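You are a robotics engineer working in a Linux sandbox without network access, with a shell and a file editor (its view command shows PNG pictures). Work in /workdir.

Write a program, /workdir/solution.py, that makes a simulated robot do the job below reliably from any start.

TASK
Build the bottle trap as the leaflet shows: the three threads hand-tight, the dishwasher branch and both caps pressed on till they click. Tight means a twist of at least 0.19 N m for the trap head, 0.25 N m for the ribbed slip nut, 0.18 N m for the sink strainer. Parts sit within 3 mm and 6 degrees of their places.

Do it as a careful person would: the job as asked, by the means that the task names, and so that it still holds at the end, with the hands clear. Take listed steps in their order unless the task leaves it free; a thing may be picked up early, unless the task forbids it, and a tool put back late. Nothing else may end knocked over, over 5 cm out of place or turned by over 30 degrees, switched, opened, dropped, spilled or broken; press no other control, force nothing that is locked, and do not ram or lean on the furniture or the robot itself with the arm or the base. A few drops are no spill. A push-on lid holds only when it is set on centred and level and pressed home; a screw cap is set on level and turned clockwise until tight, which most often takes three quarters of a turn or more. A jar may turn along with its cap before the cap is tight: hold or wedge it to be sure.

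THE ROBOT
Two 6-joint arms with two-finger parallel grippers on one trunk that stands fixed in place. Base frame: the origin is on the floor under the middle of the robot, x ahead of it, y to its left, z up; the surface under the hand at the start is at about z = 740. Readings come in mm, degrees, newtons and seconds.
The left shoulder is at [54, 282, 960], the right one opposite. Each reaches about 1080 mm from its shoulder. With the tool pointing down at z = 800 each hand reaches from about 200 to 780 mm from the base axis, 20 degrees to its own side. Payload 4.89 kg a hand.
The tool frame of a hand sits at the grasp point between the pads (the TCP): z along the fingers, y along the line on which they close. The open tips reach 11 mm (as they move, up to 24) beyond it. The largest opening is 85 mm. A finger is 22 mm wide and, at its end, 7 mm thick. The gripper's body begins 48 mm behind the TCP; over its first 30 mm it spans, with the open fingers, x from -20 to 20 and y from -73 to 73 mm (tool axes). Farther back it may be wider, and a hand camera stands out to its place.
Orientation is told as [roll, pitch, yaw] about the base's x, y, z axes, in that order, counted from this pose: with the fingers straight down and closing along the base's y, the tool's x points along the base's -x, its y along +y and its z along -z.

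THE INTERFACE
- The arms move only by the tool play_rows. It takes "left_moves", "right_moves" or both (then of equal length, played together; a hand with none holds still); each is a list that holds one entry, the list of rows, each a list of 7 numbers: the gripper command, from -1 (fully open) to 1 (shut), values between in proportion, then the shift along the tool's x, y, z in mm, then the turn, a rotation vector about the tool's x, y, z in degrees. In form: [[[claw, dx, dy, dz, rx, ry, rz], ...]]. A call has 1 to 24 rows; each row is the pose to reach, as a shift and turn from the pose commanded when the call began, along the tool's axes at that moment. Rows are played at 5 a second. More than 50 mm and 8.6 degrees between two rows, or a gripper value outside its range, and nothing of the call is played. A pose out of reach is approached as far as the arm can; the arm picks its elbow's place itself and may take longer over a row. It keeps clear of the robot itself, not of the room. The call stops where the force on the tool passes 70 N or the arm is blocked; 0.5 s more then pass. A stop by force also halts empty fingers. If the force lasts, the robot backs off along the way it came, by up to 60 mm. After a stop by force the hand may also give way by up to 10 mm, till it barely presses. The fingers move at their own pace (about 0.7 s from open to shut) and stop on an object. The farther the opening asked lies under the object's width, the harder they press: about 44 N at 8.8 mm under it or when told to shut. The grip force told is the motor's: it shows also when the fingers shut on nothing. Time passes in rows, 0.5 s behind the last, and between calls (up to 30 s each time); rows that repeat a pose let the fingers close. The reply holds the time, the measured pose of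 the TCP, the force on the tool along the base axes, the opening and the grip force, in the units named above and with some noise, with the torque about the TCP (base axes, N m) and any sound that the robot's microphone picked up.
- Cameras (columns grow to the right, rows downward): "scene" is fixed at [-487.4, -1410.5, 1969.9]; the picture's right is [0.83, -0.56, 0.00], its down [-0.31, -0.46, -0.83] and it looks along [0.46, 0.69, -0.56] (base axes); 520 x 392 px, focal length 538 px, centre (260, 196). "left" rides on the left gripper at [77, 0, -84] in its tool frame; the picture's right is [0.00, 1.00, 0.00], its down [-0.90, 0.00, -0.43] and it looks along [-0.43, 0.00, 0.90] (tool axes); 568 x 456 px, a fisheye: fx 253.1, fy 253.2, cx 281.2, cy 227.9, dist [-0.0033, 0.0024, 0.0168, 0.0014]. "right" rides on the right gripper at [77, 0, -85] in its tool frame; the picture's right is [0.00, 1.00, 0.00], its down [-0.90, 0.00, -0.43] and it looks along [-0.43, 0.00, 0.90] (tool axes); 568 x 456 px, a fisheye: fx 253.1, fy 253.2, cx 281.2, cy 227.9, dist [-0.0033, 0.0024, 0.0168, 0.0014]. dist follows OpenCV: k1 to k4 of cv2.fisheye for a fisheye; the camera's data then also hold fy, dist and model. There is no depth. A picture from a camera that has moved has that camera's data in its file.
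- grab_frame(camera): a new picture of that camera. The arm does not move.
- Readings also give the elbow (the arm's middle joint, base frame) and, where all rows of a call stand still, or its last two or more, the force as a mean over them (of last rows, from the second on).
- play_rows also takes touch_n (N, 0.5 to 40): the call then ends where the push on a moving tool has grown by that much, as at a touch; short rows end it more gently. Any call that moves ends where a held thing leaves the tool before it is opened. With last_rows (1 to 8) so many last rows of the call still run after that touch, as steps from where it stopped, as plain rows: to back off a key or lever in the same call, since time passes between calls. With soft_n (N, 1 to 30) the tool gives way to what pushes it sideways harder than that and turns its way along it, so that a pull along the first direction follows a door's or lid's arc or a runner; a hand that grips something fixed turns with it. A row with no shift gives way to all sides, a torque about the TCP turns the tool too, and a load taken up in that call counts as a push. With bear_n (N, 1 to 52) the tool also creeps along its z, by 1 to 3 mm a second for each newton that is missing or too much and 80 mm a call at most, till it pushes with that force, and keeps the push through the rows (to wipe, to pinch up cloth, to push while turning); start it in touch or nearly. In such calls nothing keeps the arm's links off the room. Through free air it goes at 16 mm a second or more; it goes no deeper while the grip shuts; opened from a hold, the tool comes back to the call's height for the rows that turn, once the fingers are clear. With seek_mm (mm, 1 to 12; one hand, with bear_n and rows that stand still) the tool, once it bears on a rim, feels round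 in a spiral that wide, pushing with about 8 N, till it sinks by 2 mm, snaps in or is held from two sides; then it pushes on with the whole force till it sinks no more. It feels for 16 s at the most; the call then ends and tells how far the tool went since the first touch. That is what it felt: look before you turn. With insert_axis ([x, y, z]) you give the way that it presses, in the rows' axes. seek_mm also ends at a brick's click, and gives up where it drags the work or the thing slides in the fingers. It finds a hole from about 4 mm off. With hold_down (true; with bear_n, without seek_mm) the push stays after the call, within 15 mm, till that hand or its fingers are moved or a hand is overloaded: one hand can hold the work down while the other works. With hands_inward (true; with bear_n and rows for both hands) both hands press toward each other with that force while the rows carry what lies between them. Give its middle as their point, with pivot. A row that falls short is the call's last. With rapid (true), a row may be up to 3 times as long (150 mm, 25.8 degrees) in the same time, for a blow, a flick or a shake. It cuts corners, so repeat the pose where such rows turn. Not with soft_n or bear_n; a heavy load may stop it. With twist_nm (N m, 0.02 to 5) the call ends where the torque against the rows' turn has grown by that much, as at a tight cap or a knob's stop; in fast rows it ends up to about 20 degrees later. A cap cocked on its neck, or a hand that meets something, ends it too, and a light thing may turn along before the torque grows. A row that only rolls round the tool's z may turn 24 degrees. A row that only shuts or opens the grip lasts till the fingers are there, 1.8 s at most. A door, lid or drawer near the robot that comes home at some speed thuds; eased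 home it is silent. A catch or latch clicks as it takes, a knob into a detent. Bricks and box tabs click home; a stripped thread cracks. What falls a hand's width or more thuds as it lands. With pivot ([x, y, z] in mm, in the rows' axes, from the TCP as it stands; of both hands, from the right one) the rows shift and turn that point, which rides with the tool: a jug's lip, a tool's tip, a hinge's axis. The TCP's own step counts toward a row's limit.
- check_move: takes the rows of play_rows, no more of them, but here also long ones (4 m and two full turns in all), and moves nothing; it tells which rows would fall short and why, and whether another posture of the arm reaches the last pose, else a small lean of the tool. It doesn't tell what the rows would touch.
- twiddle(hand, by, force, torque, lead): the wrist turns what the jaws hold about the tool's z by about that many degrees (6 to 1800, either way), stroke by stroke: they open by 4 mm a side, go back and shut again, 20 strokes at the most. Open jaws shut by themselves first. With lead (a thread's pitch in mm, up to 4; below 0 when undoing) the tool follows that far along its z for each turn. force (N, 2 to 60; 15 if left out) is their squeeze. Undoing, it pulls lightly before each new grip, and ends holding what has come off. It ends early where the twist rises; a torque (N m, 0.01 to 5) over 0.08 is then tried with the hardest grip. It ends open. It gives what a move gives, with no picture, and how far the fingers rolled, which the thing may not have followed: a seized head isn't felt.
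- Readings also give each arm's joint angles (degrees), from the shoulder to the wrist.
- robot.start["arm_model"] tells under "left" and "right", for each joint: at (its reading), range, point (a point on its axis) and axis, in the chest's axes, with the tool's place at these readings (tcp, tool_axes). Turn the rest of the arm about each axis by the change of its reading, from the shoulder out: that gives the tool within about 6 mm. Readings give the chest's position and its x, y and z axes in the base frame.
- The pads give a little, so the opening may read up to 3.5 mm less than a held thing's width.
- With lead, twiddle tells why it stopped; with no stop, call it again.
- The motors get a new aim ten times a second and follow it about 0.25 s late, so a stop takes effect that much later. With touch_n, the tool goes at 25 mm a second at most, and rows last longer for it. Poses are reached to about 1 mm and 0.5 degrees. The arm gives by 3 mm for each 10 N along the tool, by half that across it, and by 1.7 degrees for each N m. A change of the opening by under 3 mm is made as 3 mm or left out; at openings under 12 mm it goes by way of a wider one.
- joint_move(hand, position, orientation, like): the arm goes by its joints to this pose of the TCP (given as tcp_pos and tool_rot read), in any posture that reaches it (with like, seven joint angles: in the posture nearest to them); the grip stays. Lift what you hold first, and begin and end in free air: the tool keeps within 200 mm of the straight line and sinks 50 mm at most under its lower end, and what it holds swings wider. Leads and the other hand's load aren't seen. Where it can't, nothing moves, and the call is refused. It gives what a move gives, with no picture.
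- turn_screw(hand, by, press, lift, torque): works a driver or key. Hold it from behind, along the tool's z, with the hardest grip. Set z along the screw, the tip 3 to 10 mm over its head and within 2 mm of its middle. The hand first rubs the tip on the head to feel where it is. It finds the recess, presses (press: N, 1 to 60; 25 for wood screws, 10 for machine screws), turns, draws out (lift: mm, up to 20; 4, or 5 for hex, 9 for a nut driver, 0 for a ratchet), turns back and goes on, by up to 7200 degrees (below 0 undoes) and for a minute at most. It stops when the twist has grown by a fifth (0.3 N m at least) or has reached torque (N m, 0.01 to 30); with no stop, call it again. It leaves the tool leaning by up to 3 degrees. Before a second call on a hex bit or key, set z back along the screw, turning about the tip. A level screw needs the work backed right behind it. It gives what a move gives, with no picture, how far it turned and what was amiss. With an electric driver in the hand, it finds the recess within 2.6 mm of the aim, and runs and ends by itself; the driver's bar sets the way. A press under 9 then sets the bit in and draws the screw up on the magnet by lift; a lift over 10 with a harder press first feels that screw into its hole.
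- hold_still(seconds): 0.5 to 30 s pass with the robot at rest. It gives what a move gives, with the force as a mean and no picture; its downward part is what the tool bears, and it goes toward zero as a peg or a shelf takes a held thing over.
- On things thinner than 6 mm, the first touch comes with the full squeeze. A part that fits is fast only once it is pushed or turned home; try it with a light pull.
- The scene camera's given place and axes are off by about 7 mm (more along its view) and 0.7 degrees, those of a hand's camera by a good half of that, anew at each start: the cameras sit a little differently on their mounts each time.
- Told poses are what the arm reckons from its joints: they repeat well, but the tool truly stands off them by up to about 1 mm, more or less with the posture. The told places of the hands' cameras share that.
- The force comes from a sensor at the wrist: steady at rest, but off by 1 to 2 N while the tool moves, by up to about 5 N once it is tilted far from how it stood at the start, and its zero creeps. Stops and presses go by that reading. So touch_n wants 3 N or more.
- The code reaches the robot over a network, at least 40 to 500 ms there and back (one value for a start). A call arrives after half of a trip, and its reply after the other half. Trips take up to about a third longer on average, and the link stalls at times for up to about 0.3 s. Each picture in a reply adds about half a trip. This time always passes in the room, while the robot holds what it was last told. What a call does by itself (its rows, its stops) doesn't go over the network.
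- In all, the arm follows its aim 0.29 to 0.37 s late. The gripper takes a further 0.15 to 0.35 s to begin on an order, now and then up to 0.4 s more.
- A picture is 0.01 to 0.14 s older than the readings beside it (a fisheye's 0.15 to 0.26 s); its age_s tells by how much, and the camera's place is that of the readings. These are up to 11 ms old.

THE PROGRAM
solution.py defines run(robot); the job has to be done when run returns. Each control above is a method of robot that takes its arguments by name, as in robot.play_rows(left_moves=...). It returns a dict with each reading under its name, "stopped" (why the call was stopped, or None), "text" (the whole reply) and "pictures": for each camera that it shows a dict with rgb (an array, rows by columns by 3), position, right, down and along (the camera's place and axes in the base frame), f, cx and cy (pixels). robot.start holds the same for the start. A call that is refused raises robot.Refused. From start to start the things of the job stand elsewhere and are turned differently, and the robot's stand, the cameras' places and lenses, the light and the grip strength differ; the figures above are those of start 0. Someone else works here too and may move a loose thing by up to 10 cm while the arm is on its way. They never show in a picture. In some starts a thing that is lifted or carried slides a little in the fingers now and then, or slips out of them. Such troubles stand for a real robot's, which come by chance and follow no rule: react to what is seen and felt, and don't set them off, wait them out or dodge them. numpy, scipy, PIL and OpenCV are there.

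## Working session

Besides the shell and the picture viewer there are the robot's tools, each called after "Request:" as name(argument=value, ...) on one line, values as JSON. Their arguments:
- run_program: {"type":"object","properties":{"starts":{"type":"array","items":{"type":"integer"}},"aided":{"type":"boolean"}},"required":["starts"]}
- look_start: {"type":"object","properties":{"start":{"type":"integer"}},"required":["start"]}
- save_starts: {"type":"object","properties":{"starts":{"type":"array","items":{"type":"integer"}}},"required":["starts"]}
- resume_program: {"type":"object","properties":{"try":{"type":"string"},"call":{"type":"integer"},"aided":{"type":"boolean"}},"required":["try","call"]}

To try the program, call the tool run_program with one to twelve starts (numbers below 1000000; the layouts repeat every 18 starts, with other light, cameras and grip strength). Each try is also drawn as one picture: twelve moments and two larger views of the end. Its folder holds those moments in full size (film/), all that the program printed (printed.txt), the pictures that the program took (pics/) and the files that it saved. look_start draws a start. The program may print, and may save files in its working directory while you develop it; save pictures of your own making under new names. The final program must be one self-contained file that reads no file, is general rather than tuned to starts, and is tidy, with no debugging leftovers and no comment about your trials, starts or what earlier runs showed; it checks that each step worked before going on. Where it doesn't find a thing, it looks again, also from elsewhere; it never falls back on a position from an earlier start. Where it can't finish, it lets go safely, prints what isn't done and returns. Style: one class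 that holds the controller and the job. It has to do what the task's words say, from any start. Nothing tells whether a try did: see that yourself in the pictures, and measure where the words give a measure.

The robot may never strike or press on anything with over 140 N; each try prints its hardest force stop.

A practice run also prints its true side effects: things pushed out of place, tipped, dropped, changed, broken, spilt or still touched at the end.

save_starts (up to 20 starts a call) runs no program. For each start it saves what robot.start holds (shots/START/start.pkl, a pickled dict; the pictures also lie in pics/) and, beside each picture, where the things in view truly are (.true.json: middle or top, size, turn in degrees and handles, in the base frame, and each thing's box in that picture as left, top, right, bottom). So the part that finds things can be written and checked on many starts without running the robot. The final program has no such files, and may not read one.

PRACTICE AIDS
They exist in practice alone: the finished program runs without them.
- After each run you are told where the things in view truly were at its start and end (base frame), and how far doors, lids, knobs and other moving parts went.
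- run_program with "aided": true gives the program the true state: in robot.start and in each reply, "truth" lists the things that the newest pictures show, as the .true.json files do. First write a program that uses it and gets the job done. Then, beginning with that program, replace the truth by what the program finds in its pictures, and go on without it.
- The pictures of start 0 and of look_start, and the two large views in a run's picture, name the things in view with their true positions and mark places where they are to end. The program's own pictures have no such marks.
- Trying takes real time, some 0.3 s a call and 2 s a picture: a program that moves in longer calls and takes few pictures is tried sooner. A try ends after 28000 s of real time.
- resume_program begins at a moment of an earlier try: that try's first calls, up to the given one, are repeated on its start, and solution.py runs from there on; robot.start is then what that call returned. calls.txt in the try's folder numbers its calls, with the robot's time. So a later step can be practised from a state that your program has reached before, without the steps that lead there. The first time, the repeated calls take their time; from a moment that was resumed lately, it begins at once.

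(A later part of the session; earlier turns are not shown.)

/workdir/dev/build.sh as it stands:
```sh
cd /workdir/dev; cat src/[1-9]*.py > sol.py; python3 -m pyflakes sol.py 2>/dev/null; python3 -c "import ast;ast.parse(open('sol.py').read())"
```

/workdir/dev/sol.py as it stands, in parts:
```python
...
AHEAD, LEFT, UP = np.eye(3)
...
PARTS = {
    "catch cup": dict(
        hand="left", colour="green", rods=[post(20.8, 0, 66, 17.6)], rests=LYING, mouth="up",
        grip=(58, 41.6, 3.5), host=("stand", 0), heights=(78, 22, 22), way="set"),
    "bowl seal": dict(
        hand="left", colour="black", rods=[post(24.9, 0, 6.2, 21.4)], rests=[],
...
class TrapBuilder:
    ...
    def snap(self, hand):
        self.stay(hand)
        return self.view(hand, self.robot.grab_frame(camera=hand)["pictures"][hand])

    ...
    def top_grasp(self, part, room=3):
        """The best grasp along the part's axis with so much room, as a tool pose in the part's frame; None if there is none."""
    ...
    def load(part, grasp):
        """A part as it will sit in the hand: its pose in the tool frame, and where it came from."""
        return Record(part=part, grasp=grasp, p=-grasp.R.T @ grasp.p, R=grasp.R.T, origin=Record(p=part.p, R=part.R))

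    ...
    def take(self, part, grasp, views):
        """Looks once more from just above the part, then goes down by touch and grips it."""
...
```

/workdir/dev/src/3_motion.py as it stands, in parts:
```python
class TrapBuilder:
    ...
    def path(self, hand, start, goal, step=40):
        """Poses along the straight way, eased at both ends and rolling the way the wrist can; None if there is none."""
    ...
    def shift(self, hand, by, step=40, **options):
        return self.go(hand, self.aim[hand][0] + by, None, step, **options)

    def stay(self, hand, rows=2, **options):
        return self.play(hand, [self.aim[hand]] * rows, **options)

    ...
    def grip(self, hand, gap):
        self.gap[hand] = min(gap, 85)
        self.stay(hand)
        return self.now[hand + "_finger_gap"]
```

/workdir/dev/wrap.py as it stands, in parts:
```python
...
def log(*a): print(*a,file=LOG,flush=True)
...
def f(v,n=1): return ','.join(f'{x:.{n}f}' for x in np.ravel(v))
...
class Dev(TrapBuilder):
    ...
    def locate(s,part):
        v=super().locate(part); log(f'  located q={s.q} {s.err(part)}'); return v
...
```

```bash
cd /workdir; cat dev/src/4_vision.py dev/src/6_find.py
```

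```text
    # ---------------------------------------------------------------- seeing

    def snap(self, hand):
        self.stay(hand)
        return self.view(hand, self.robot.grab_frame(camera=hand)["pictures"][hand])

    def view(self, hand, picture):
        """A picture made ready: which pixels show the room, its tones for finding edges and its hues for finding parts."""
        tcp, R = self.pose(hand)
        view = Record(hand=hand, tcp=tcp, R=R, position=np.array(picture["position"]), dist=list(picture["dist"]),
                      axes=np.array([picture["right"], picture["down"], picture["along"]]),
                      f=np.array([picture["f"], picture["fy"]]), centre=np.array([picture["cx"], picture["cy"]]))
        rgb = cv2.GaussianBlur(picture["rgb"].astype(np.float32), (0, 0), 0.6) + 8
        height, width = rgb.shape[:2]
        free = cv2.circle(np.zeros((height, width), np.uint8), (width // 2, height // 2), 280, 1, -1)
        paint(free, self.project(view, finger_corners(self.now[hand + "_finger_gap"]) @ R.T + tcp), 0)
        view.free = cv2.erode(free, np.ones((5, 5)), borderValue=0)
        view.wood = np.median(rgb[height // 8:height // 2, width // 4:-width // 4].reshape(-1, 3), 0)
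        rgb /= self.wood.get(hand, view.wood)
        view.tones = rgb @ np.array([[0.33, -1.2, 1.5], [0.34, -1.2, -1.5], [0.33, 2.4, 0]], np.float32)
        view.hues = np.log(rgb) @ np.array([[1 / 3, 1, -0.5], [1 / 3, -1, -0.5], [1 / 3, 0, 1]], np.float32)
        background = cv2.medianBlur(np.clip(view.hues[..., 2] * 400 + 128, 68, 140).astype(np.uint8), 61)
        view.hues[..., 2] -= background / np.float32(400) - 0.32
        return view

    def eye(self, view):
        return view.position + self.mount[view.hand][:3] @ view.axes

    def project(self, view, points):
        c = (points - self.eye(view)) @ (turn(self.mount[view.hand][3:]) @ view.axes).T
        r = np.hypot(c[..., 0], c[..., 1]) + 1e-9
        theta = np.minimum(np.arctan2(r, c[..., 2]), 1.4)
        theta = theta * np.polyval([*view.dist[::-1], 1], theta ** 2)
        return c[..., :2] * (theta / r)[..., None] * view.f + view.centre

    def sample(self, view, image, grid):
        return cv2.remap(image, self.project(view, grid).astype(np.float32), None, cv2.INTER_LINEAR)

    def visible(self, view, points, rods):
        pixel = np.clip(self.project(view, points).round().astype(int), 0, np.array(view.free.shape[::-1]) - 1)
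        return (view.free[pixel[:, 1], pixel[:, 0]] > 0) & ~hidden(points, self.eye(view), rods)

    def edges(self, view, rods, others, reach, shift):
        """Pairs points of the outline with edges within reach pixels, after a common shift of up to shift pixels."""
        points, tangents = outline(rods, self.eye(view))
        seen = self.visible(view, points, np.vstack([rods, *others]))
        if seen.sum() < 8:
            return None
        points, pixel = points[seen], self.project(view, points[seen])
        normal = unit(self.project(view, points + 0.1 * tangents[seen]) - pixel)[:, ::-1] * [1, -1]
        span = np.ceil(1.5 * shift + 2.5 * reach + 1)
        steps = np.arange(-span, span + 0.1, 0.5)
        lines = cv2.remap(view.tones, (pixel[:, None] + steps[:, None] * normal[:, None]).astype(np.float32), None,
                          cv2.INTER_CUBIC, borderMode=cv2.BORDER_REPLICATE)
        slope = np.linalg.norm(np.gradient(lines, 0.5, axis=1), axis=2)
        slope = slope / (slope + 0.08)
        rows = np.arange(len(points))
        shifts = normal @ np.mgrid[-shift:shift + 0.1, -shift:shift + 0.1].reshape(2, -1)
        ridge = slope - cv2.blur(slope, (13, 1))
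        expected = shifts[:, ridge[rows[:, None], np.round(2 * (shifts + span)).astype(int)].sum(0).argmax()]
        peak = (slope[:, 1:-1] >= slope[:, :-2]) & (slope[:, 1:-1] > slope[:, 2:])
        k = 1 + (slope[:, 1:-1] * peak * np.exp(-0.5 * ((steps[1:-1] - expected[:, None]) / reach) ** 2)).argmax(1)
        a, b, c = slope[rows, k - 1], slope[rows, k], slope[rows, k + 1]
        offset = steps[k] + np.clip(0.25 * (a - c) / (a - 2 * b + c - 1e-9), -0.25, 0.25)
        weight = np.clip((b - 0.15) / 0.4, 0, 1) * np.exp(-0.5 * ((offset - expected) / (1.5 * reach)) ** 2)
        return Record(view=view, points=points, normal=normal, target=(pixel * normal).sum(1) + offset, weight=weight,
                      support=weight * (abs(offset) < 1))

    def fit(self, part, p, R, views, spread, others=(), shift=4, axes=np.eye(3), mount=None):
        """Fits a part's outline to the pictures. spread tells how far its place (mm) and its turn (degrees) may be off,
        along these axes. With mount, that hand's camera is corrected too. support is the share of outline seen."""
        mid = middle(part.rods)
        centre, R0 = p + R @ mid, R
        x, scale = (np.r_[np.zeros(6), self.mount[mount]], np.r_[spread, 4, 4, 4, 0.5, 0.5, 0.5]) if mount else \
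            (np.zeros(6), np.array(spread))

        def misses(x):
            if mount:
                self.mount[mount] = x[6:]
            Q = turn(x[3:6]) @ R0
            e = np.concatenate([np.sqrt(m.weight) * ((self.project(m.view, m.local @ Q.T + centre + x[:3]) * m.normal).sum(1)
                                                     - m.target) for m in matches])
            return np.r_[e / (1 + (e / (0.7 * reach)) ** 2) ** 0.25, 1.5 * np.r_[x[:3] @ axes, x[3:6] @ axes, x[6:]] / scale]

        for i, reach in enumerate((2, 2, 1.5, 1, 1) if mount else (2, 1.5, 1, 1)):
            matches = [m for m in (self.edges(v, placed(part.rods, p, R), others, reach, shift * (i == 0)) for v in views) if m]
            if not matches:
                return Record(p=p, R=R, support=0)
            for m in matches:
                m.local = (m.points - p) @ R - mid
            for _ in range(2):
                e = misses(x)
                slopes = np.array([(misses(x + 1e-3 * u) - e) / 1e-3 for u in np.eye(len(x))]).T
                x = x - np.linalg.lstsq(slopes, e, rcond=None)[0]
            misses(x)
            R = turn(x[3:6]) @ R0
            p = centre + x[:3] - R @ mid
        return Record(p=p, R=R, support=np.concatenate([m.support for m in matches]).mean())

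    def likeness(self, part, view):
        """How well each pixel has the part's colour, from -1 to 1."""
        low, high = np.array(COLOURS[part.colour]).T
        hues = view.hues.copy()
        if part.colour in ("dark", "black"):
            hues[..., 2] += 0.25 * np.clip(-hues[..., 0] - 0.6, 0, 0.8)
        return np.clip((np.minimum(hues - low, high - hues) / [0.2, 0.07, 0.06]).min(2), -1, 1).astype(np.float32)

    def evidence(self, part, view, others):
        """The likeness outside the known things, and a second layer that tells where that is."""
        likeness, seen = self.likeness(part, view), view.free.copy()
        for rods in others:
            paint(seen, self.project(view, rims(rods)), 0)
        for corners in (LEAFLET, OFF_TABLE, PLATE):
            corners = self.stand.p + np.array(corners) @ self.stand.R.T
            border = np.concatenate([np.linspace(a, b, 20) for a, b in zip(np.roll(corners, 1, 0), corners)])
            cv2.fillPoly(seen, [self.project(view, border).round().astype(np.int32)], 0)
        return np.dstack([np.where(seen, likeness, np.minimum(likeness, 0) * view.free), seen]).astype(np.float32)

    def match(self, part, views, centre, turns, reach):
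        """Slides the part's silhouette, at rest in each of these turns, over the evidence. Gives score, middle and turn."""
        mid = middle(part.rods)
        shapes = [placed(part.rods, -R @ mid, R) for R in turns]
        centre = at_height(centre, self.level(centre) - lowest(shapes[0]) + 8 * (not part.rests))
        standing_tall = shapes[0][0, 5] > 60
        top = np.array([0, 0, shapes[0][0, 5] - 15]) * standing_tall
        cell = np.clip(np.linalg.norm(rims(shapes[0]), axis=2).max() / 16, 1, 3) if not standing_tall else 2
        n, scores = int(reach / cell), 0
        for view, evidence in views:
            eye, plane = self.eye(view), centre + top

            def flat(rods, inner=False):
                points = rims(rods, inner) + centre
                points = eye + (points - eye) * (plane[2] - eye[2]) / np.minimum(points[..., 2:] - eye[2], -30)
                return (points - plane)[..., 1::-1] / cell

            m = int(max(abs(flat(rods)).max() for rods in shapes) + 4)
            steps = np.arange(-m - n, m + n + 1) * cell
            image = self.sample(view, evidence[..., 0], plane + np.dstack(np.broadcast_arrays(steps[:, None], steps, 0)))
            layers = []
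            for rods in shapes:
                body = np.zeros((2 * m + 1, 2 * m + 1), np.float32)
                paint(body, flat(rods) + m, 1)
                band = cv2.dilate(body, np.ones((5, 5))) - body
                if standing_tall:       # lower down it mirrors the board's colour
                    body[:] = 0
                    paint(body, flat(np.array([post(rods[0, 6], top[2] - 15, top[2] + 15)])) + m, 1)
                elif len(rods) == 1 and 1 < rods[0, 5] < 15:
                    paint(body, flat(rods, inner=True)[:, 16:] + m, 0)
                layers.append(cv2.matchTemplate(image, body / body.sum() - band / band.sum(), cv2.TM_CCORR) / 2)
            scores = scores + np.array(layers) / len(views)
        i, j, k = np.unravel_index(scores.argmax(), scores.shape)
        return scores.max(), centre + [(j - n) * cell, (k - n) * cell, 0], turns[i]

    def seeds(self, part, views, near):
        """Places on the table that show the part's colour, the likeliest first."""
        grid = self.stand.p + np.dstack(np.broadcast_arrays(np.arange(-230, 220, 4.0)[:, None], np.arange(-600, 540, 4.0), 0))
        heat = 0
        for z in (12, 35, 150)[:2 + (part.rods[0, 5] > 100)]:
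            total = sum(self.sample(view, evidence, grid + z * UP) * np.exp(-(apart(grid, view.position) / 300) ** 2)[..., None]
                        for view, evidence in views)
            heat = np.maximum(heat, cv2.GaussianBlur(np.maximum(total[..., 0] / (total[..., 1] + 0.3), 0), (0, 0),
                                                     min(part.rods[:, 6].max() / 8, 3)))
        peaks = (heat == maximum_filter(heat, 13)) & (heat > 0.08) & (near is None or apart(grid, near) < 150)
        return list(grid[peaks][np.argsort(-heat[peaks])[:12]]) + ([] if near is None else [near])

    def detect(self, part, views, others, near=None):
        """The poses in which the part may rest in these pictures, the best first. quality adds colour and outline."""
        views = [(view, self.evidence(part, view, others)) for view in views]
        mid, rough, found = middle(part.rods), [], []
        for seed in self.seeds(part, views, near):
            best = sorted(views, key=lambda v: apart(v[0].position, seed)
                          - 500 * self.sample(*v, seed[None, None] + 20 * UP)[0, 0, 1])[:3]
            for lean, roll in [(0, 0)] + part.rests:
                yaws = range(0, 180 if lean == 90 else 360, 20) if part.aim is not None or lean % 180 else [0]
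                turns = [turn(UP, yaw) @ turn(LEFT, lean) @ turn(UP, roll) for yaw in yaws]
                score, centre, R = self.match(part, best, seed, turns, 15 + abs(part.rods[:, :6]).max() / 2.5)
                if not any(apart(centre, r[1]) < 6 and r[2][2, 2] == R[2, 2] and np.trace(r[2].T @ R) > 2.7 for r in rough):
                    rough.append((score, centre, R, best, len(yaws) > 1))
        for _, centre, R, best, turning in sorted(rough, key=lambda r: -r[0])[:6]:
            for fan in (6, 2):
                score, centre, R = self.match(part, best, centre, [turn(UP, fan * k) @ R for k in range(-2 * turning, 2 * turning + 1)], 12)
            give = 8 if 1 < tilt(R) < 179 else 0.01
            pose = self.fit(part, centre - R @ mid, R, [view for view, _ in best], [9, 9, 3, give, give, 8], others, shift=3)
            pose.score, pose.quality = score, score + pose.support
            found.append(pose)
        return sorted(found, key=lambda pose: -pose.quality)

    # ---------------------------------------------------------------- finding things

    def plate_places(self, view):
        """Where this picture shows something like the stand's grey plate with the blue collar, the likeliest first."""
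        grid = np.dstack(np.broadcast_arrays(np.arange(380, 1000, 4.0)[:, None], np.arange(-400, 500, 4.0), BOARD + 12))
        grey, blue = (self.sample(view, self.likeness(Record(colour=c), view) * view.free, grid) for c in ("pale", "blue"))
        body = np.pad(np.ones((27, 35), np.float32), 4)
        score = cv2.filter2D(np.maximum(grey, blue), -1, body / body.sum() - (1 - body) / (1 - body).sum())
        score += 0.3 * cv2.dilate(blue, np.ones((15, 15)))
        peaks = (score == maximum_filter(score, 25)) & (score > 0.6)
        return [at_height(p, BOARD) for p in grid[peaks][np.argsort(-score[peaks])[:2]]]

    def calibrate(self, hand, place):
        """Looks at the stand from five poses and fits the stand's pose together with the camera's place on the hand."""
        self.go(hand, self.within_reach(hand, at_height(place, 1020)), down(0))
        self.shift(hand, -40 * UP)
        views = []
        for roll in (-120, 120, 0):
            self.roll(hand, roll - self.wrist_roll(hand), 20)
            views.append(self.snap(hand))
        places = [p for view in views for p in self.plate_places(view) if apart(p, place) < 40]
        if len(places) < 2:
            return None
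        place = np.mean(places, 0)
        self.wood[hand] = np.median([view.wood for view in views], 0)
        views += self.sweep(hand, place, (110,))
        self.mount[hand] = np.zeros(6)
        for shift in (14, 4):
            pose = self.fit(self.stand, place, np.eye(3), views, [9, 9, 0.3, 0.01, 0.01, 3], shift=shift, mount=hand)
            place = pose.p
        if pose.support < 0.4:
            return None
        self.stand.p, self.stand.R = pose.p, pose.R
        return views

    def within_reach(self, hand, p):
        """The nearest place to p, toward the arm's foot, at which the hand can point down."""
        while not self.reachable(hand, (p + 15 * UP, down(0))) and apart(p, self.arms[hand].base) > 600:
            p = p + 10 * unit(at_height(self.arms[hand].base - p, 0))
        return p

    def sweep(self, hand, place, offsets, ahead=-5):
        """Pictures from above, this far to the hand's own side of the stand."""
        views = []
        for offset in offsets:
            p = self.within_reach(hand, at_height(place + [ahead, SIDES[hand] * offset, 0], 1010))
            if self.stand.p is None:
                self.go(hand, p, down(0))
            else:
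                self.travel(hand, p, down(0))
            views.append(self.snap(hand))
        return views

    def find_stand(self, hand):
        for x, y in ((620, 60), (680, -60), (560, 200), (520, -40)):
            self.go(hand, self.within_reach(hand, np.array([x, y, 1050.0])), down(0))
            for place in self.plate_places(self.snap(hand)):
                views = self.calibrate(hand, place)
                if views:
                    return views
        raise RuntimeError("the stand is not to be seen")

    def survey(self):
        """Finds the stand, corrects both cameras and notes where the parts lie."""
        views = []
        for hand in SIDES:
            self.go(hand, np.array([430, 430 * SIDES[hand], 1080.0]), down(0))
        for hand in ("right", "left"):
            views += self.find_stand(hand)[2:] + self.sweep(hand, self.stand.p, (270, 420))
            self.park(hand)
        self.spot(views)

    def spot(self, views):
        """Looks in these pictures for every loose part whose place is not known."""
        for part in (self.parts[name] for name in SEARCH_ORDER):
            found = self.detect(part, views, self.things()) if part.p is None else []
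            if found and found[0].quality > 0.95 and found[0].score > 0.15:
                part.p, part.R = found[0].p, found[0].R

    def search(self, attempt):
        """Surveys the table anew for missing parts, from other places at each attempt."""
        ahead, nudge = ((-40, 0), (20, 70), (-90, 35))[attempt % 3]
        views = []
        for hand in SIDES:
            self.park(OTHER[hand])
            views += self.sweep(hand, self.stand.p, np.array([70, 230, 390]) + nudge, ahead)
        self.spot(views)

    def locate(self, part):
        """Measures a loose part's pose from close by, with a hand that can take it there: if possible the one that is to
        fit it. Looks for it again if it is not where it was."""
        for attempt in range(6):
            if part.p is None:
                self.search(attempt)
                continue
            part.hand = part.fitter if self.serves(part.fitter, part, part.p) else OTHER[part.fitter]
            self.park(OTHER[part.hand])
            centre = part.p + part.R @ middle(part.rods)
            views = self.look_at(part.hand, centre, near=150 + int(0.4 * abs(part.rods[:, :6]).max()))
            self.review(views, centre, part.name)
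            found = self.detect(part, views, self.things(part.name), near=centre)
            if not found or found[0].quality < 0.95 or found[0].score < 0.15:
                part.p = None
                continue
            part.p, part.R = found[0].p, found[0].R
            if apart(part.p + part.R @ middle(part.rods), centre) < 25:
                self.settle(part, views)
                return views
        raise RuntimeError("it is not to be found")

    def review(self, views, centre, but):
        """Checks that the loose parts round a place are still where they were."""
        for part in self.parts.values():
            if part.p is None or part.on or part.name == but or apart(part.p, centre) > 220:
                continue
            others = self.things(part.name)
            if self.fit(part, part.p, part.R, views, [2, 2, 1, 2, 2, 2], others, shift=2).support < 0.35:
                found = self.detect(part, views, others, near=part.p)
                if found and found[0].quality > 1.2:
                    part.p, part.R = found[0].p, found[0].R

    def settle(self, part, views):
        """Refines a part's pose: whether it stands level or leans on something, and which way round it is."""
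        others, mid = self.things(part.name), middle(part.rods)
        centre = part.p + part.R @ mid
        best = self.fit(part, part.p, part.R, views, [5, 5, 3, 2, 2, 5], others, shift=2)
        best.support += 0.08
        reach = np.linalg.norm(rims(part.rods) - mid, axis=2).max()
        around = at_height(centre, BOARD + 8) + reach * np.array([heading(way) for way in range(0, 360, 20)])
        propped = np.ptp(self.level(around)) > 0 or self.clearance(around, part.name, floor=99) < 3
        for way in range(0, 360 * propped, 60):
            R = turn(heading(way), 22) @ part.R
            pose = self.fit(part, centre - R @ mid, R, views, [5, 5, 6, 12, 12, 12], others, shift=3)
            best = max(best, pose, key=lambda pose: pose.support)
        part.p, part.R = best.p, best.R
        if part.mouth and not self.faces_right_way(part, views):
            part.p, part.R = part.p + part.R[:, 2] * part.rods[:, 5].max(), part.R @ turn(AHEAD, 180)
        if tilt(part.R) < 6:
            ground = self.level(part.p) + 8 * (not part.rests and part.p[2] > BOARD + 4)
            R = swing(part.R[:, 2], UP) @ part.R
            p = part.p + part.R @ mid - R @ mid
            pose = self.fit(part, at_height(p, ground) if abs(p[2] - ground) < 4 else p, R, views,
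                            [3, 3, 0.3, 0.01, 0.01, 3], others, shift=1)
            part.p, part.R = pose.p, pose.R

    def faces_right_way(self, part, views):
        """Whether the open end of a cup or cap is where its pose says. A closed end is evenly shaded."""
        ends = [(part.p, -part.R[:, 2]), (part.p + part.R[:, 2] * part.rods[:, 5].max(), part.R[:, 2])]
        rough = []
        for end, normal in ends:
            pose = abs(normal[2]) < 0.5 and self.outlook(part.hand, end, bearing(-normal), 40, 150)
            if pose and self.route(part.hand, *pose):
                self.travel(part.hand, *pose)
                views.append(self.snap(part.hand))
            disc = np.array([[r * heading(w) for w in range(0, 360, 15)] for r in np.linspace(2, part.rods[0, 7] + 0.5, 8)])
            plane, spreads = np.c_[np.ones(disc.size // 3), disc.reshape(-1, 3)[:, :2]], []
            for view in views:
                if normal @ unit(self.eye(view) - end) > 0.6:
                    shade = self.sample(view, view.hues[..., 0].copy(), disc @ part.R.T + end).ravel()
                    spreads.append((shade - plane @ np.linalg.lstsq(plane, shade, rcond=None)[0]).std())
            rough.append(min(spreads, default=0.1))
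        return (rough[0] > rough[1]) == (part.mouth == "down")
```

```bash
cd /workdir; cat dev/src/5_room.py; cat dev/wrap.py; cat dev/logs.sh; cat dev/off.py; sed -n 1,188p dev/src/1_model.py
```

```text
    # ---------------------------------------------------------------- keeping clear

    def level(self, points):
        """The height of the board, or of the table beside it, under these points."""
        x, y, _ = ((points - self.stand.p) @ self.stand.R).T
        return np.where((abs(x - 55) < 255) & (abs(y) < 350), BOARD, TABLE)

    def things(self, *but):
        """The rods of the stand's bowl and of each part whose place is known, but those named."""
        return [placed(np.array(BOWL, float), self.stand.p, self.stand.R)] + \
               [placed(part.rods, part.p, part.R) for part in self.parts.values() if part.p is not None and part.name not in but]

    def clearance(self, points, *but, floor=4):
        """From the nearest of these points to anything in the room but the parts named.
        The board and the table count as floor mm farther, since their heights are well known."""
        rods = np.vstack([*self.things(*but), *self.planned, placed(np.array(PEGS, float), self.stand.p, self.stand.R)])
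        x, y, z = ((points - self.stand.p) @ self.stand.R).T
        leaflet = np.maximum.reduce([0.807 * (105 - x) + 0.59 * z, abs(y) - 213, z - 267])
        plate = np.maximum.reduce([abs(x) - 55, abs(y) - 70, z - 12])
        board = np.maximum.reduce([abs(x - 55) - 255, abs(y) - 350, z + floor])
        return min(distance(points, rods).min(), leaflet.min(), plate.min(), board.min(), z.min() + BOARD - TABLE + floor)

    def body(self, hand, load=None):
        """Points on the hand and on what it holds, in the tool frame."""
        held, points = load or self.held[hand], hand_points(self.now[hand + "_finger_gap"])
        return np.vstack([points, skin(placed(held.part.rods, held.p, held.R))]) if held else points

    def route(self, hand, p, R, start=None, load=None):
        """A free way to a pose, as lists of poses: straight if it is near, else up, across and down. None if there is none.
        To plan ahead, give the pose to start from and what the hand will hold then."""
        body, start = self.body(hand, load), start or self.aim[hand]

        def clear(poses, margin):
            return all(self.clearance(body @ Q.T + q, load and load.part.name) > margin for q, Q in poses)

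        direct = self.path(hand, start, (p, R))
        if direct and apart(p, start[0]) < 130 and clear(direct, 12):
            return [direct]
        for height, margin in ((935, 25), (850, 25), (850, 8)):
            for lift in range(0, 200, 20):
                a, b = ((at_height(q, max(q[2], height + lift - (body @ Q[2]).min())), Q) for q, Q in (start, (p, R)))
                legs = [self.path(hand, *ends) for ends in ((start, a), (a, b), (b, (p, R)))]
                if None in legs:
                    break
                if clear(self.path(hand, a, b, step=20) or legs[1], margin):
                    return legs if clear(legs[2], 3) else None
        return None

    def travel(self, hand, p, R):
        legs = self.route(hand, p, R)
        if legs is None:
            raise RuntimeError("no free way to a place")
        self.follow(hand, sum(legs, []) + [(p, R)])

    def park(self, hand):
        p = np.array([430, 430 * SIDES[hand], 1080.0])
        if apart(self.aim[hand][0], p) > 10:
            self.travel(hand, p, down(0))

    def outlook(self, hand, point, yaw, elevation, near):
        """A free pose from which the camera looks at a point along the heading yaw, from this high up and, if it can, near."""
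        R = down(yaw, max(0, 55 - elevation))
        sight = heading(yaw) * np.cos(np.radians(elevation)) - UP * np.sin(np.radians(elevation))
        body = self.body(hand) @ R.T
        for reach in range(near, near + 150, 20):
            p = point - reach * sight - R @ CAMERA
            if self.reachable(hand, (p, R)) and min(self.clearance(body + p + z * UP) for z in (0, 40, 80)) > 14:
                return p, R
        return None

    def look_at(self, hand, point, elevation=60, near=160, count=2):
        """Pictures of a point from as different sides as can be had."""
        poses = {yaw: self.outlook(hand, point, yaw, elevation, near) for yaw in range(-180, 180, 30)}
        poses, used, views = {yaw: pose for yaw, pose in poses.items() if pose}, [], []
        while poses and len(views) < count:
            present = bearing(-self.aim[hand][1][:, 0])
            yaw = min(poses, key=lambda y: poses[y][0][2] + 0.2 * abs(wrap(y - present))
                      + sum(max(0, 120 - abs(wrap(y - other))) for other in used))
            pose = poses.pop(yaw)
            if self.route(hand, *pose):
                self.travel(hand, *pose)
                used.append(yaw)
                views.append(self.snap(hand))
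        if not views:
            raise RuntimeError("no place to look from")
        return views

"""dev wrapper: logs truth next to the estimates, keeps pictures and state"""
import os,pickle,time,traceback,copy,numpy as np,sys
import sol
from sol import *
LOG=open('log.txt','w')
def log(*a): print(*a,file=LOG,flush=True)
sol.print=lambda *a:(log('!!',*a),print(*a))
def f(v,n=1): return ','.join(f'{x:.{n}f}' for x in np.ravel(v))
class Spy:
    def __init__(s,r): s.r=r; s.start=r.start; s.Refused=r.Refused; s.n=0; s.T={}
    def __getattr__(s,k):
        def call(**a):
            o=getattr(s.r,k)(**a); s.n+=1; s.T.update({t['name']:t for t in o.get('truth') or []})
            if o.get('stopped') and 'as much as was asked' not in o['stopped'] and 'torque grew' not in o['stopped']: log('   STOP',s.n,o['stopped'][:150])
            if 'heard' in o.get('text','') and 'snap' not in o['text']: log('   HEARD',s.n,o['text'].partition('heard')[2][:30].split('\n')[0])
            return o
        return call
class Dev(TrapBuilder):
    def __init__(s,robot):
        if 'arm_model' not in robot.start: robot.start['arm_model']=pickle.load(open('/workdir/shots/0/start.pkl','rb'))['arm_model']
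        super().__init__(Spy(robot)); s.pics=open('pics.pkl','wb'); s.k=0; s.tag=''
    def view(s,hand,picture):
        v=super().view(hand,picture); v.k=s.k; s.k+=1
        fr=[x.name for x in traceback.extract_stack()[-7:-2]]
        pickle.dump(dict(picture,hand=hand,tcp=v.tcp,R=v.R,gap=s.now[hand+'_finger_gap'],T=dict(s.robot.T),tag=s.tag,where=fr,n=s.robot.n,state=s.state()),s.pics); s.pics.flush(); return v
    def state(s): return copy.deepcopy({k:getattr(s,k) for k in('aim','gap','held','mount','wood','parts','stand')})
    def err(s,part,p=None,R=None):
        t=s.robot.T.get(part.name); p,R=(part.p,part.R) if p is None else (p,R)
        if p is None: return 'none'
        q=rims(part.rods).reshape(-1,3); c=p+R@(q.max(0)+q.min(0))/2
        if not t: return f"c={f(c-at_height(s.stand.p,0),0)} t{tilt(R):.0f} y{bearing(R[:,0]):.0f}"
        return f"err={f(c-t['centre'])} t{tilt(R):.0f}/{t['tilt']}"+(f" y{bearing(R[:,0]):.1f}/{t['yaw']}" if part.aim is not None else '')
    def survey(s):
        super().survey(); log('survey',s.robot.n,'S',f(s.stand.p),f'{bearing(s.stand.R[:,0]):.1f}',*[f(m) for m in s.mount.values()],'missing',[n for n,p in s.parts.items() if p.p is None])
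    def install(s,part):
        s.tag=part.name; pickle.dump(s.state(),open(f'state_{s.robot.n}.pkl','wb')); log(f'== {part.name} call {s.robot.n} pic {s.k} t={s.now["time_s"]}'); super().install(part)
    def locate(s,part):
        v=super().locate(part); log(f'  located q={s.q} {s.err(part)}'); return v
    def detect(s,*a,**k):
        o=super().detect(*a,**k); s.q=f'{o[0].score:.2f}+{o[0].support:.2f}' if o else '-'; return o
    def fit(s,*a,**k):
        o=super().fit(*a,**k); s.sup=getattr(s,'sup',[])[-4:]+[o.support]; return o
    def tint(s,*a): s.tn=super().tint(*a); return s.tn
    def close_on(s,part,g):
        try: super().close_on(part,g)
        finally: h=part.hand; log(f"  grip room={g.room:.0f} slant={angle(g.R[:,2],-UP):.0f} w={g.width:.1f} g={s.now[h+'_finger_gap']}/{s.now[h+'_finger_force']} F={f(s.force(h))}")
    def line_up(s,part):
        h=s.held[part.hand]; p0=h.p; q0=s.seat(part)[0]; r=q0; p,R=s.pose(part.hand)
        try: r=super().line_up(part); return r
        finally:
            t=s.robot.T.get(part.name); q=rims(part.rods).reshape(-1,3)
            tr=f" true d={f((t['centre']-p)@R-p0-h.grasp.R.T@(q.max(0)+q.min(0))/2,0)} t{t['tilt']}" if t else ''
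            log(f"  lineup held d={f(h.p-p0)} tilt={angle(h.R[:,2],-UP):.1f}{tr} seat d={f((r-q0)[:2])} sup={f(s.sup[-4:],2)} tint={getattr(s,'tn',9):.2f}")
    def follow(s,hand,poses,**o):
        r=super().follow(hand,poses,**o)
        if o.get('touch_n')==3.5: log(f"  lowered z={s.base_height(hand):.1f} want {s.held[hand].part.heights[1]} {'touch' if r else 'free'} F={f(s.force(hand))} {s.sounds[:8].strip()}")
        return r
    def roll(s,hand,deg,rate,**o):
        a=s.wrist_roll(hand); r=super().roll(hand,deg,rate,**o)
        if o:
            s.tot=getattr(s,'tot',0)+s.wrist_roll(hand)-a
            if r or rate<2: log(f"  stroke {s.wrist_roll(hand)-a:.0f} tot {s.tot:.0f} {'stop' if r else ''} Mz={s.now[hand+'_moment'][2]} z={s.base_height(hand):.1f}")
        return r
    def screw(s,part): s.tot=0; super().screw(part)
    def push_home(s,hand,limit):
        r=super().push_home(hand,limit); log(f"  push {r} tips={s.pose(hand)[0][2]-tip(s.now[hand+'_finger_gap'])-BOARD:.1f}"); return r
    def put_down(s,hand,place):
        part=s.held[hand].part; super().put_down(hand,place); log('  put down',part.name,f(place.p-s.stand.p,0),f'lean {tilt(place.R):.0f} dz={part.p[2]-place.p[2]:.1f}')
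    def inspect(s,part):
        r=super().inspect(part); b=s.best; t=s.robot.T.get(part.name,{})
        log(f"  inspect {r[1]} d={f(b.p-s.seat(part)[0])} t={tilt(b.R):.1f} sup={b.support:.2f} tint={b.tint:.2f} {s.err(part)} {t.get('foot_top_z','')}"); return r
def mx(*a,**k):
    o=max(*a,**k)
    if isinstance(o,Record) and hasattr(o,'tint'): Dev.best=o
    return o
sol.max=mx
def run(robot):
    c=Dev(robot)
    try: c.build()
    except Exception: log(traceback.format_exc()); raise
    log('end',c.robot.n,c.now['time_s'],'cpu',round(time.process_time()))
for d in /workdir/runs/$1_*; do echo $d; cut -c1-170 $d/log.txt | sed 's/ (left hand)//; s/ (right hand)//; s/stopped in //' | tail -n +${2:-1}; done
"""offline harness"""
import sys; sys.path.insert(0,'/workdir/dev')
import pickle,time,cv2,numpy as np
from sol import *
from data import load,STARTS
from viz import sheet,label
from scipy.spatial.transform import Rotation
def fresh(layout=0):
    return TrapBuilder(Record(start=pickle.load(open(f'/workdir/shots/{layout}/start.pkl','rb'))))
def mkview(c,p):
    h=p['hand']; c.now=dict(c.now); c.now[h+'_tcp_pos']=p['tcp']; c.now[h+'_tool_rot']=Rotation.from_matrix(p['R']@down(0)).as_euler('xyz',degrees=True); c.now[h+'_finger_gap']=p['gap']
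    v=c.view(h,p); v.rgb=p['rgb']; v.tag=p.get('tag'); v.T=p.get('T'); return v
def centre(part,p,R):
    q=rims(part.rods).reshape(-1,3); return p+R@(q.max(0)+q.min(0))/2
def draw(c,v,items,half=70,n=300,at=None,others=()):
    rods=[placed(a.rods,p,R) for a,p,R in items]
    q=c.project(v,np.array(at if at is not None else middle(rods[0])))
    k=n/(2*half); M=np.array([[k,0,n/2-k*q[0]],[0,k,n/2-k*q[1]]])
    im=cv2.warpAffine(v.rgb[...,::-1],M,(n,n),flags=cv2.INTER_CUBIC).copy()
    for i,r in enumerate(rods):
        m=c.edges(v,r,list(others)+rods[:i]+rods[i+1:],1,0)
        if m:
            for q,w in zip(c.project(v,m.points),m.support):
                q=(q*k+M[:,2]); cv2.circle(im,(int(round(q[0])),int(round(q[1]))),1,(0,255,0) if w>.4 else (0,0,255),-1)
    return im
import glob
def pics(run):
    f=open(glob.glob(f'/workdir/runs/{run}*/pics.pkl')[0],'rb'); out=[]
    while True:
        try: out.append(pickle.load(f))
        except Exception: return out
def restore(p):
    c=fresh(); st=pickle.loads(pickle.dumps(p['state']))
    for n,o in st['parts'].items():
        for k,v in vars(c.parts[n]).items():
            if k in PARTS[n] and k!='hand' or not hasattr(o,k): setattr(o,k,v)
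    vars(c).update(st); return c,mkview(c,p)
"""Builds the bottle trap on its stand, with two arms and their hand cameras.

Lengths are in mm, angles in degrees, forces in N. A pose is a position p and a rotation matrix R in the base frame.
Every part is modelled as a few rods (cylinders, some with a bore), with the origin in the middle of its lower end.
Parts are found by colour and shape; their poses come from fitting the rods' outlines to the edges in the pictures.
"""
from types import SimpleNamespace as Record

import cv2
import numpy as np
from scipy.ndimage import maximum_filter
from scipy.spatial.transform import Rotation

AHEAD, LEFT, UP = np.eye(3)
TABLE, BOARD = 740.0, 752.0             # heights of the table top and of the board on it
CAMERA = np.array([77.0, 0.0, -84.0])   # a hand camera's place in its tool frame
ROLL_LIMIT = 165                        # of the last wrist joint
SIDES = {"left": 1, "right": -1}
OTHER = {"left": "right", "right": "left"}


def unit(v):
    return v / (np.linalg.norm(v, axis=-1, keepdims=True) + 1e-12)


def turn(axis, degrees=1):
    return Rotation.from_rotvec(np.asarray(axis, float) * degrees, degrees=True).as_matrix()


def rotvec(R):
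    return Rotation.from_matrix(R).as_rotvec(degrees=True)


def heading(degrees):
    return np.array([np.cos(np.radians(degrees)), np.sin(np.radians(degrees)), 0])


def bearing(v):
    return np.degrees(np.arctan2(v[1], v[0]))


def wrap(degrees):
    return (degrees + 180) % 360 - 180


def angle(a, b):
    return np.degrees(np.arctan2(np.linalg.norm(np.cross(a, b)), a @ b))


def swing(a, b):
    """The shortest rotation from direction a to direction b."""
    return turn(unit(np.cross(a, b)), angle(a, b))


def tilt(R):
    return angle(R[:, 2], UP)


def apart(a, b):
    """Distance as seen from above."""
    return np.linalg.norm((a - b)[..., :2], axis=-1)


def at_height(p, z):
    return np.array([p[0], p[1], z])


def down(yaw, lean=0):
    """Tool axes with the fingers down, then leaning toward the heading yaw."""
    return turn(UP, yaw) @ turn(LEFT, -lean) @ np.diag([-1.0, 1, -1])


def tip(gap):
    """How far the fingertips reach beyond the TCP at this opening."""
    return np.sqrt(57.15 ** 2 - (gap / 2 - 5) ** 2) - 32.3


def post(radius, z0, z1, bore=0, x=0, y=0):
    return [x, y, z0, x, y, z1, radius, bore]


def pipe(radius, x0, x1, z, bore=0):
    return [x0, 0, z, x1, 0, z, radius, bore]


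def placed(rods, p, R):
    return np.c_[rods[:, :3] @ R.T + p, rods[:, 3:6] @ R.T + p, rods[:, 6:]]


def middle(rods):
    return rods[:, :6].reshape(-1, 3).mean(0)


def rims(rods, inner=False):
    """For each rod, 16 points round its first end and 16 round its second."""
    axis = unit(rods[:, 3:6] - rods[:, :3])
    u = unit(np.cross(axis, [0.31, 0.53, 0.79]))
    w = np.linspace(0, 2 * np.pi, 16, endpoint=False)[:, None, None]
    ring = (rods[:, 6 + inner, None] * (np.cos(w) * u + np.sin(w) * np.cross(axis, u))).swapaxes(0, 1)
    return np.concatenate([rods[:, None, :3] + ring, rods[:, None, 3:6] + ring], 1)


def lowest(rods):
    return rims(rods)[..., 2].min()


def skin(rods):
    """Points on the rods' surfaces, about 8 mm apart."""
    return np.vstack([np.linspace(ring[:16], ring[16:], 2 + int(np.linalg.norm(ring[0] - ring[16]) / 8)).reshape(-1, 3)
                      for ring in rims(rods)])


def distance(points, rods):
    """From each point to the nearest rod, negative inside."""
    span = rods[:, 3:6] - rods[:, :3]
    offset = points[:, None] - rods[:, :3] - span / 2
    along = (offset * unit(span)).sum(2)
    a = abs(along) - np.linalg.norm(span, axis=1) / 2
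    r = np.sqrt(np.maximum((offset ** 2).sum(2) - along ** 2, 0)) - rods[:, 6]
    return (np.hypot(np.maximum(a, 0), np.maximum(r, 0)) + np.minimum(np.maximum(a, r), 0)).min(1)


def hidden(points, eye, rods):
    """Which points the rods' walls hide from the eye."""
    length = np.linalg.norm(rods[:, 3:6] - rods[:, :3], axis=1)
    axis = unit(rods[:, 3:6] - rods[:, :3])
    origin, ray = points[:, None] - rods[:, :3], unit(eye - points)[:, None]
    oz, dz = (origin * axis).sum(2), (ray * axis).sum(2) + 1e-9
    a, b, c = 1 - dz ** 2 + 1e-9, (origin * ray).sum(2) - oz * dz, (origin ** 2).sum(2) - oz ** 2
    root = np.sqrt(np.maximum(b * b - a * (c - np.maximum(rods[:, 6] - 0.15, 0) ** 2), 0))
    t0, t1 = (0.05 - oz) / dz, (length - 0.05 - oz) / dz
    enter = np.maximum(np.maximum((-b - root) / a, np.minimum(t0, t1)), 0.1)
    leave = np.minimum((-b + root) / a, np.maximum(t0, t1))
    widest = np.maximum(*(a * t * t + 2 * b * t + c for t in (enter, leave)))
    return ((enter < leave) & (widest > (rods[:, 7] + 0.15) ** 2)).any(1)


def outline(rods, eye):
    """Points and their tangents on the rods' rims and on their contours as the eye sees them."""
    points, tangents = [], []
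    for rod in rods:
        a, b, radius, bore = rod[:3], rod[3:6], rod[6], rod[7]
        axis = unit(b - a)
        side = unit(np.cross(axis, eye - a) + 1e-9)
        front = np.cross(side, axis)
        for centre, r in ((a, radius), (b, radius), (b if (eye - (a + b) / 2) @ axis > 0 else a, bore)):
            if r:
                w = np.linspace(0, 2 * np.pi, int(16 + 2 * r), endpoint=False)[:, None]
                points.append(centre + r * (np.cos(w) * front + np.sin(w) * side))
                tangents.append(np.cos(w) * side - np.sin(w) * front)
        k, n = radius / max((eye - a) @ front, 1e-6), int(np.linalg.norm(b - a) / 3)
        if k < 1 and n:
            for sign in (-1, 1) if radius else (1,):
                across = radius * (k * front + sign * np.sqrt(1 - k * k) * side)
                points.append(a + across + (b - a) * (np.arange(n)[:, None] + 0.5) / n)
                tangents.append(np.tile(axis, (n, 1)))
    return np.vstack(points), np.vstack(tangents)


def finger_corners(gap):
    """Corners of the pads, the links and the palm in the tool frame, as the hand's own camera sees them."""
    h, t = gap / 2, tip(gap)
    pads = [[[x, s * y, z] for x in (-11, 11) for y, z in ((h, t), (h + 7, t), (h, t - 38), (h + 14, t - 38))]
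            for s in (-1, 1)]
    links = [[[x, s * y, z] for x in (-20, 20) for y, z in ((h, t - 36), (h + 16, t - 36), (4, -75), (h / 3 + 58, -62))]
             for s in (-1, 1)]
    return np.array(pads + links + [[[x, y, z] for x in (-38, 38) for y in (-45, 45) for z in (-70, -90)]], float)


def hand_points(gap):
    """Points on the surface of the gripper, its camera and the wrist, in the tool frame."""
    h, t = gap / 2, tip(gap)
    pads = [[x, s * y, t - z] for s in (-1, 1) for x in (-11, 0, 11) for z in (0, 12, 24, 36)
            for y in (h, h + 7 + z / 5)]
    links = [[x, s * y, z] for s in (-1, 1) for x in (-20, 0, 20)
             for y, z in ((h, t - 38), (h + 16, t - 38), (h * 2 / 3 + 37, -40), (h / 3 + 58, -62), (h / 2, -45), (0, -48))]
    body = [[x, y, z] for z in (-72, -95, -120) for x, y in ((-57, -20), (-57, 20), (-38, -45), (-38, 45), (0, -45), (0, 45),
                                                             (38, -45), (38, 45), (-57, 0), (45, 0))]
    camera = [[x, y, z] for x in (62, 84, 105) for y in (-15, 15) for z in (-76, -97, -118)]
    wrist = [42 * heading(w) + z * UP for w in range(0, 360, 45) for z in range(-140, -291, -30)]
    return np.array(pads + links + body + camera + wrist, float)


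def paint(image, shapes, value):
    for points in shapes:
        cv2.fillConvexPoly(image, cv2.convexHull((points * 8).round().astype(np.int32)), value, shift=3)
```

```bash
cd /workdir; grep -h -i "grip room\|soft" runs/02[23]_start*/log.txt | grep -i "seal\|gasket" | head -40; ls runs/023_start180 runs/023_start197
```

```text
runs/023_start180:
calls.txt
film
film.png
log.txt
pics
pics.pkl
printed.txt
solution.py
state_52.pkl
state_82.pkl

runs/023_start197:
calls.txt
film
film.png
log.txt
pics
pics.pkl
printed.txt
solution.py
state_163.pkl
state_268.pkl
state_361.pkl
state_390.pkl
state_52.pkl
state_535.pkl
```

```bash
cd /workdir; rm dev/src/5_find.py; for d in runs/02[23]_start*; do echo $d; awk '/^== /{p=($0~/seal|gasket/)} p' $d/log.txt | cut -c1-150 | head -40; done
```

```text
runs/022_start180
== bowl seal call 82 pic 20 t=142.8
  located q=0.78+0.69 err=0.5,-0.8,0.3 t0/0
  grip room=12 slant=0 w=49.8 g=49.6/0.9 F=0.8,0.2,0.5
  lineup held d=-0.5,-0.7,3.5 tilt=0.0 host d=-0.0,0.2 sup=0.79,0.80,0.94 tint=0.99
  lowered z=84.2 want 78 free F=0.6,0.4,0.5 
  inspect True d=-1.4,0.5,0.7 t=0.2 sup=0.88 tint=0.69 err=0.4,-0.3,0.2 t0/0 [830.0, 836.0]
runs/022_start194
== bowl seal call 82 pic 20 t=151.5
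  located q=0.73+0.63 err=-0.0,0.3,0.4 t0/0
  grip room=12 slant=0 w=49.8 g=49.6/0.0 F=-0.6,0.7,0.0
  lineup held d=-0.9,-0.1,2.4 tilt=0.0 host d=0.2,0.2 sup=0.75,0.66,0.91 tint=0.99
  lowered z=84.6 want 78 free F=0.3,0.6,-0.2 
  inspect True d=-0.5,0.6,0.3 t=0.1 sup=0.78 tint=0.71 err=-0.2,0.3,0.1 t0/0 [830.0, 836.0]
  located q=0.69+0.61 err=1.2,0.3,0.2 t0/0
  grip room=20 slant=0 w=57.8 g=57.7/39.4 F=-0.3,0.3,0.0
  put down sink strainer -165,90,-0 lean 0 dz=0.8
runs/023_start180
== bowl seal call 82 pic 20 t=152.2
  located q=0.70+0.83 err=-0.0,-0.6,0.3 t0/0
  grip room=12 slant=0 w=49.8 g=50.0/1.5 F=0.6,0.9,0.4
  lineup held d=0.0,0.0,0.0 tilt=0.0 true d=49,84,95 t157 seat d=0.0,0.0 sup=0.09,0.83,0.11,0.13 tint=-0.38
!! The bowl seal: it does not show in the hand as it was taken.
  put down bowl seal -141,250,8 lean 0 dz=-3.3
!! The bowl seal: it is not to be found.
!! The bowl seal: it is not to be found.
!! The bowl seal: it is not to be found.
!! The bowl seal: it is not to be found.
!! The bowl seal: it is not to be found.
!! Stopped: the bowl seal would not go on.
!! Not done: bowl seal, trap head, vent float, vent cap, dip tube, slip washer, ribbed slip nut, dishwasher branch, spigot cap, strainer gasket, sink 
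end 717 1166.4 cpu 62
runs/023_start185
== bowl seal call 82 pic 20 t=145.1
  located q=0.62+0.71 err=0.2,-0.7,0.6 t0/0
  grip room=13 slant=0 w=49.8 g=49.7/0.5 F=-0.1,0.2,0.2
  lineup held d=0.0,0.0,0.0 tilt=0.0 true d=287,148,96 t0 seat d=0.0,0.0 sup=0.85,0.72,0.21,0.20 tint=-0.34
!! The bowl seal: it does not show in the hand as it was taken.
  put down bowl seal -140,250,9 lean 0 dz=8.5
  located q=0.75+0.75 err=-0.1,-0.9,0.4 t0/0
  grip room=13 slant=0 w=49.8 g=49.7/0.1 F=0.1,0.0,0.1
  lineup held d=-1.8,-0.5,-0.0 tilt=0.0 true d=1,-0,-1 t1 seat d=0.2,0.1 sup=0.74,0.75,0.89,0.83 tint=1.00
  lowered z=84.7 want 78 free F=0.1,-0.4,0.5 
  inspect True d=-1.2,0.9,0.9 t=0.2 sup=0.89 tint=0.62 err=0.1,-1.3,0.2 t0/0 [830.0, 836.0]
== strainer gasket call 637 pic 102 t=1200.5
  located q=0.72+0.83 err=-0.5,-0.8,0.8 t0/0
  grip room=14 slant=0 w=47.8 g=47.6/0.1 F=-0.4,-0.8,0.3
  lineup held d=0.0,0.0,0.0 tilt=0.0 true d=233,-233,234 t0 seat d=0.0,0.0 sup=0.71,0.80,0.33,0.32 tint=-1.00
!! The strainer gasket: it does not show in the hand as it was taken.
  put down strainer gasket -51,-300,8 lean 0 dz=-5.8
  located q=0.84+0.83 err=-0.7,-0.6,0.8 t0/0
  grip room=14 slant=0 w=47.8 g=47.9/1.6 F=0.5,-0.5,0.9
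  lineup held d=1.2,0.2,0.0 tilt=0.0 true d=1,0,1 t3 seat d=-0.2,-0.5 sup=0.54,0.64,0.76,0.74 tint=0.98
  lowered z=220.5 want 216 free F=-0.5,-0.7,0.5 
  push False tips=222.8
  push False tips=222.8
  inspect True d=-0.7,-0.4,0.7 t=0.3 sup=0.79 tint=0.99 err=-0.7,-0.7,-0.4 t0/0 [968.0, 975.0]
runs/023_start194
== bowl seal call 82 pic 20 t=154.4
  located q=0.61+0.67 err=-0.0,0.0,0.7 t0/0
  grip room=13 slant=0 w=49.8 g=49.9/0.5 F=0.6,0.5,-0.5
  lineup held d=-1.5,-0.1,-0.0 tilt=0.0 true d=-0,-0,-0 t1 seat d=0.2,-0.1 sup=0.71,0.72,0.92,0.89 tint=1.00
  lowered z=83.5 want 78 free F=0.2,0.7,-0.2 
  inspect True d=-0.9,0.8,1.1 t=0.4 sup=0.79 tint=0.52 err=1.1,0.3,0.2 t0/0 [830.0, 836.0]
  located q=0.73+0.49 err=0.9,-0.1,0.2 t0/0
  grip room=20 slant=0 w=57.8 g=57.7/38.7 F=-0.1,0.1,0.3
   STOP 128 stopped in row 6 (right hand): the held thing left the tool; the commanded pose is now the measured one
   HEARD 128 : thud
!! The sink strainer: it slipped out of the fingers.
  located q=0.65+0.48 err=1.0,-0.1,0.2 t0/0
  grip room=20 slant=0 w=57.8 g=57.4/38.7 F=-0.2,-0.3,0.0
  put down sink strainer -165,90,-0 lean 0 dz=0.6
runs/023_start197
== bowl seal call 163 pic 38 t=334.6
  located q=0.69+0.69 err=0.3,0.0,0.4 t0/0
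  grip room=12 slant=0 w=49.8 g=49.7/0.1 F=-0.2,-0.1,0.5
  lineup held d=0.0,0.0,0.0 tilt=0.0 true d=240,206,96 t0 seat d=0.0,0.0 sup=0.07,0.67,0.15,0.18 tint=-0.39
!! The bowl seal: it does not show in the hand as it was taken.
  put down bowl seal -140,251,8 lean 0 dz=-2.8
  located q=0.70+0.72 err=-0.2,-0.2,0.3 t0/0
  grip room=12 slant=0 w=49.8 g=49.7/0.1 F=-0.3,0.1,0.6
  lineup held d=0.0,0.0,0.0 tilt=0.0 true d=240,205,97 t0 seat d=0.0,0.0 sup=0.54,0.76,0.19,0.19 tint=-0.39
!! The bowl seal: it does not show in the hand as it was taken.
  put down bowl seal -141,250,8 lean 0 dz=-2.8
  located q=0.72+0.70 err=0.2,-0.8,0.3 t0/0
  grip room=12 slant=0 w=49.8 g=49.7/0.9 F=-0.4,-0.2,0.9
  lineup held d=-1.2,-0.6,0.0 tilt=0.0 true d=-0,-0,-0 t0 seat d=-0.0,0.3 sup=0.69,0.75,0.90,0.84 tint=1.00
  lowered z=84.5 want 78 free F=-0.3,-0.1,0.2 
  inspect True d=-1.0,-0.0,0.7 t=0.3 sup=0.78 tint=0.71 err=0.5,-0.6,0.2 t0/0 [830.0, 836.0]
  located q=0.72+0.56 err=0.3,-0.1,0.4 t0/0
  grip room=20 slant=0 w=57.8 g=57.3/37.0 F=-0.5,-0.1,0.9
  put down sink strainer -150,60,-0 lean 0 dz=0.5
```

```bash
cd /workdir; cat >> dev/wrap.py <<'E'
def resumed(robot,path):
    c=Dev(robot); st=pickle.load(open('/workdir/runs/'+path,'rb'))
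    for n,o in st['parts'].items():
        for k,v in vars(c.parts[n]).items():
            if k in PARTS[n] and k!='hand' or not hasattr(o,k): setattr(o,k,v)
    vars(c).update(st); return c
E
cp solution.py dev/stub.py
cat > solution.py <<'E'
import sys; sys.path.insert(0,'/workdir/dev')
from wrap import *
def run(robot):
    c=resumed(robot,'023_start197/state_163.pkl'); part=c.parts['bowl seal']
    views=c.locate(part); g=c.top_grasp(part); c.close_on=lambda *a:None
    c.take(part,g,views); h=part.hand
    def read(tag):
        r=[]
        for i in range(6):
            c.stay(h,1); r.append((c.now[h+'_finger_gap'],c.now[h+'_finger_force']))
        log(tag,f(np.mean(r,0),2),f(np.std(r,0),2))
    for ask in (50,49.67,49.33,49.33,49.0,49.0,48.67,48.33,47.33,46.33):
        c.grip(h,56); c.grip(h,ask); read(ask); c.tag=str(ask); c.snap(h)
    c.shift(h,20*UP,step=4); read('lifted'); c.tag='lifted'; c.snap(h)
    for ask in (49.33,45.67,49.0,45.67,48.67,45,49.33):
        c.grip(h,ask); read(ask); c.tag='up'+str(ask); c.snap(h); log(c.robot.T['bowl seal']['centre'],c.robot.T['bowl seal']['size'])
E
sh dev/build.sh
```

```text
(no output)
```

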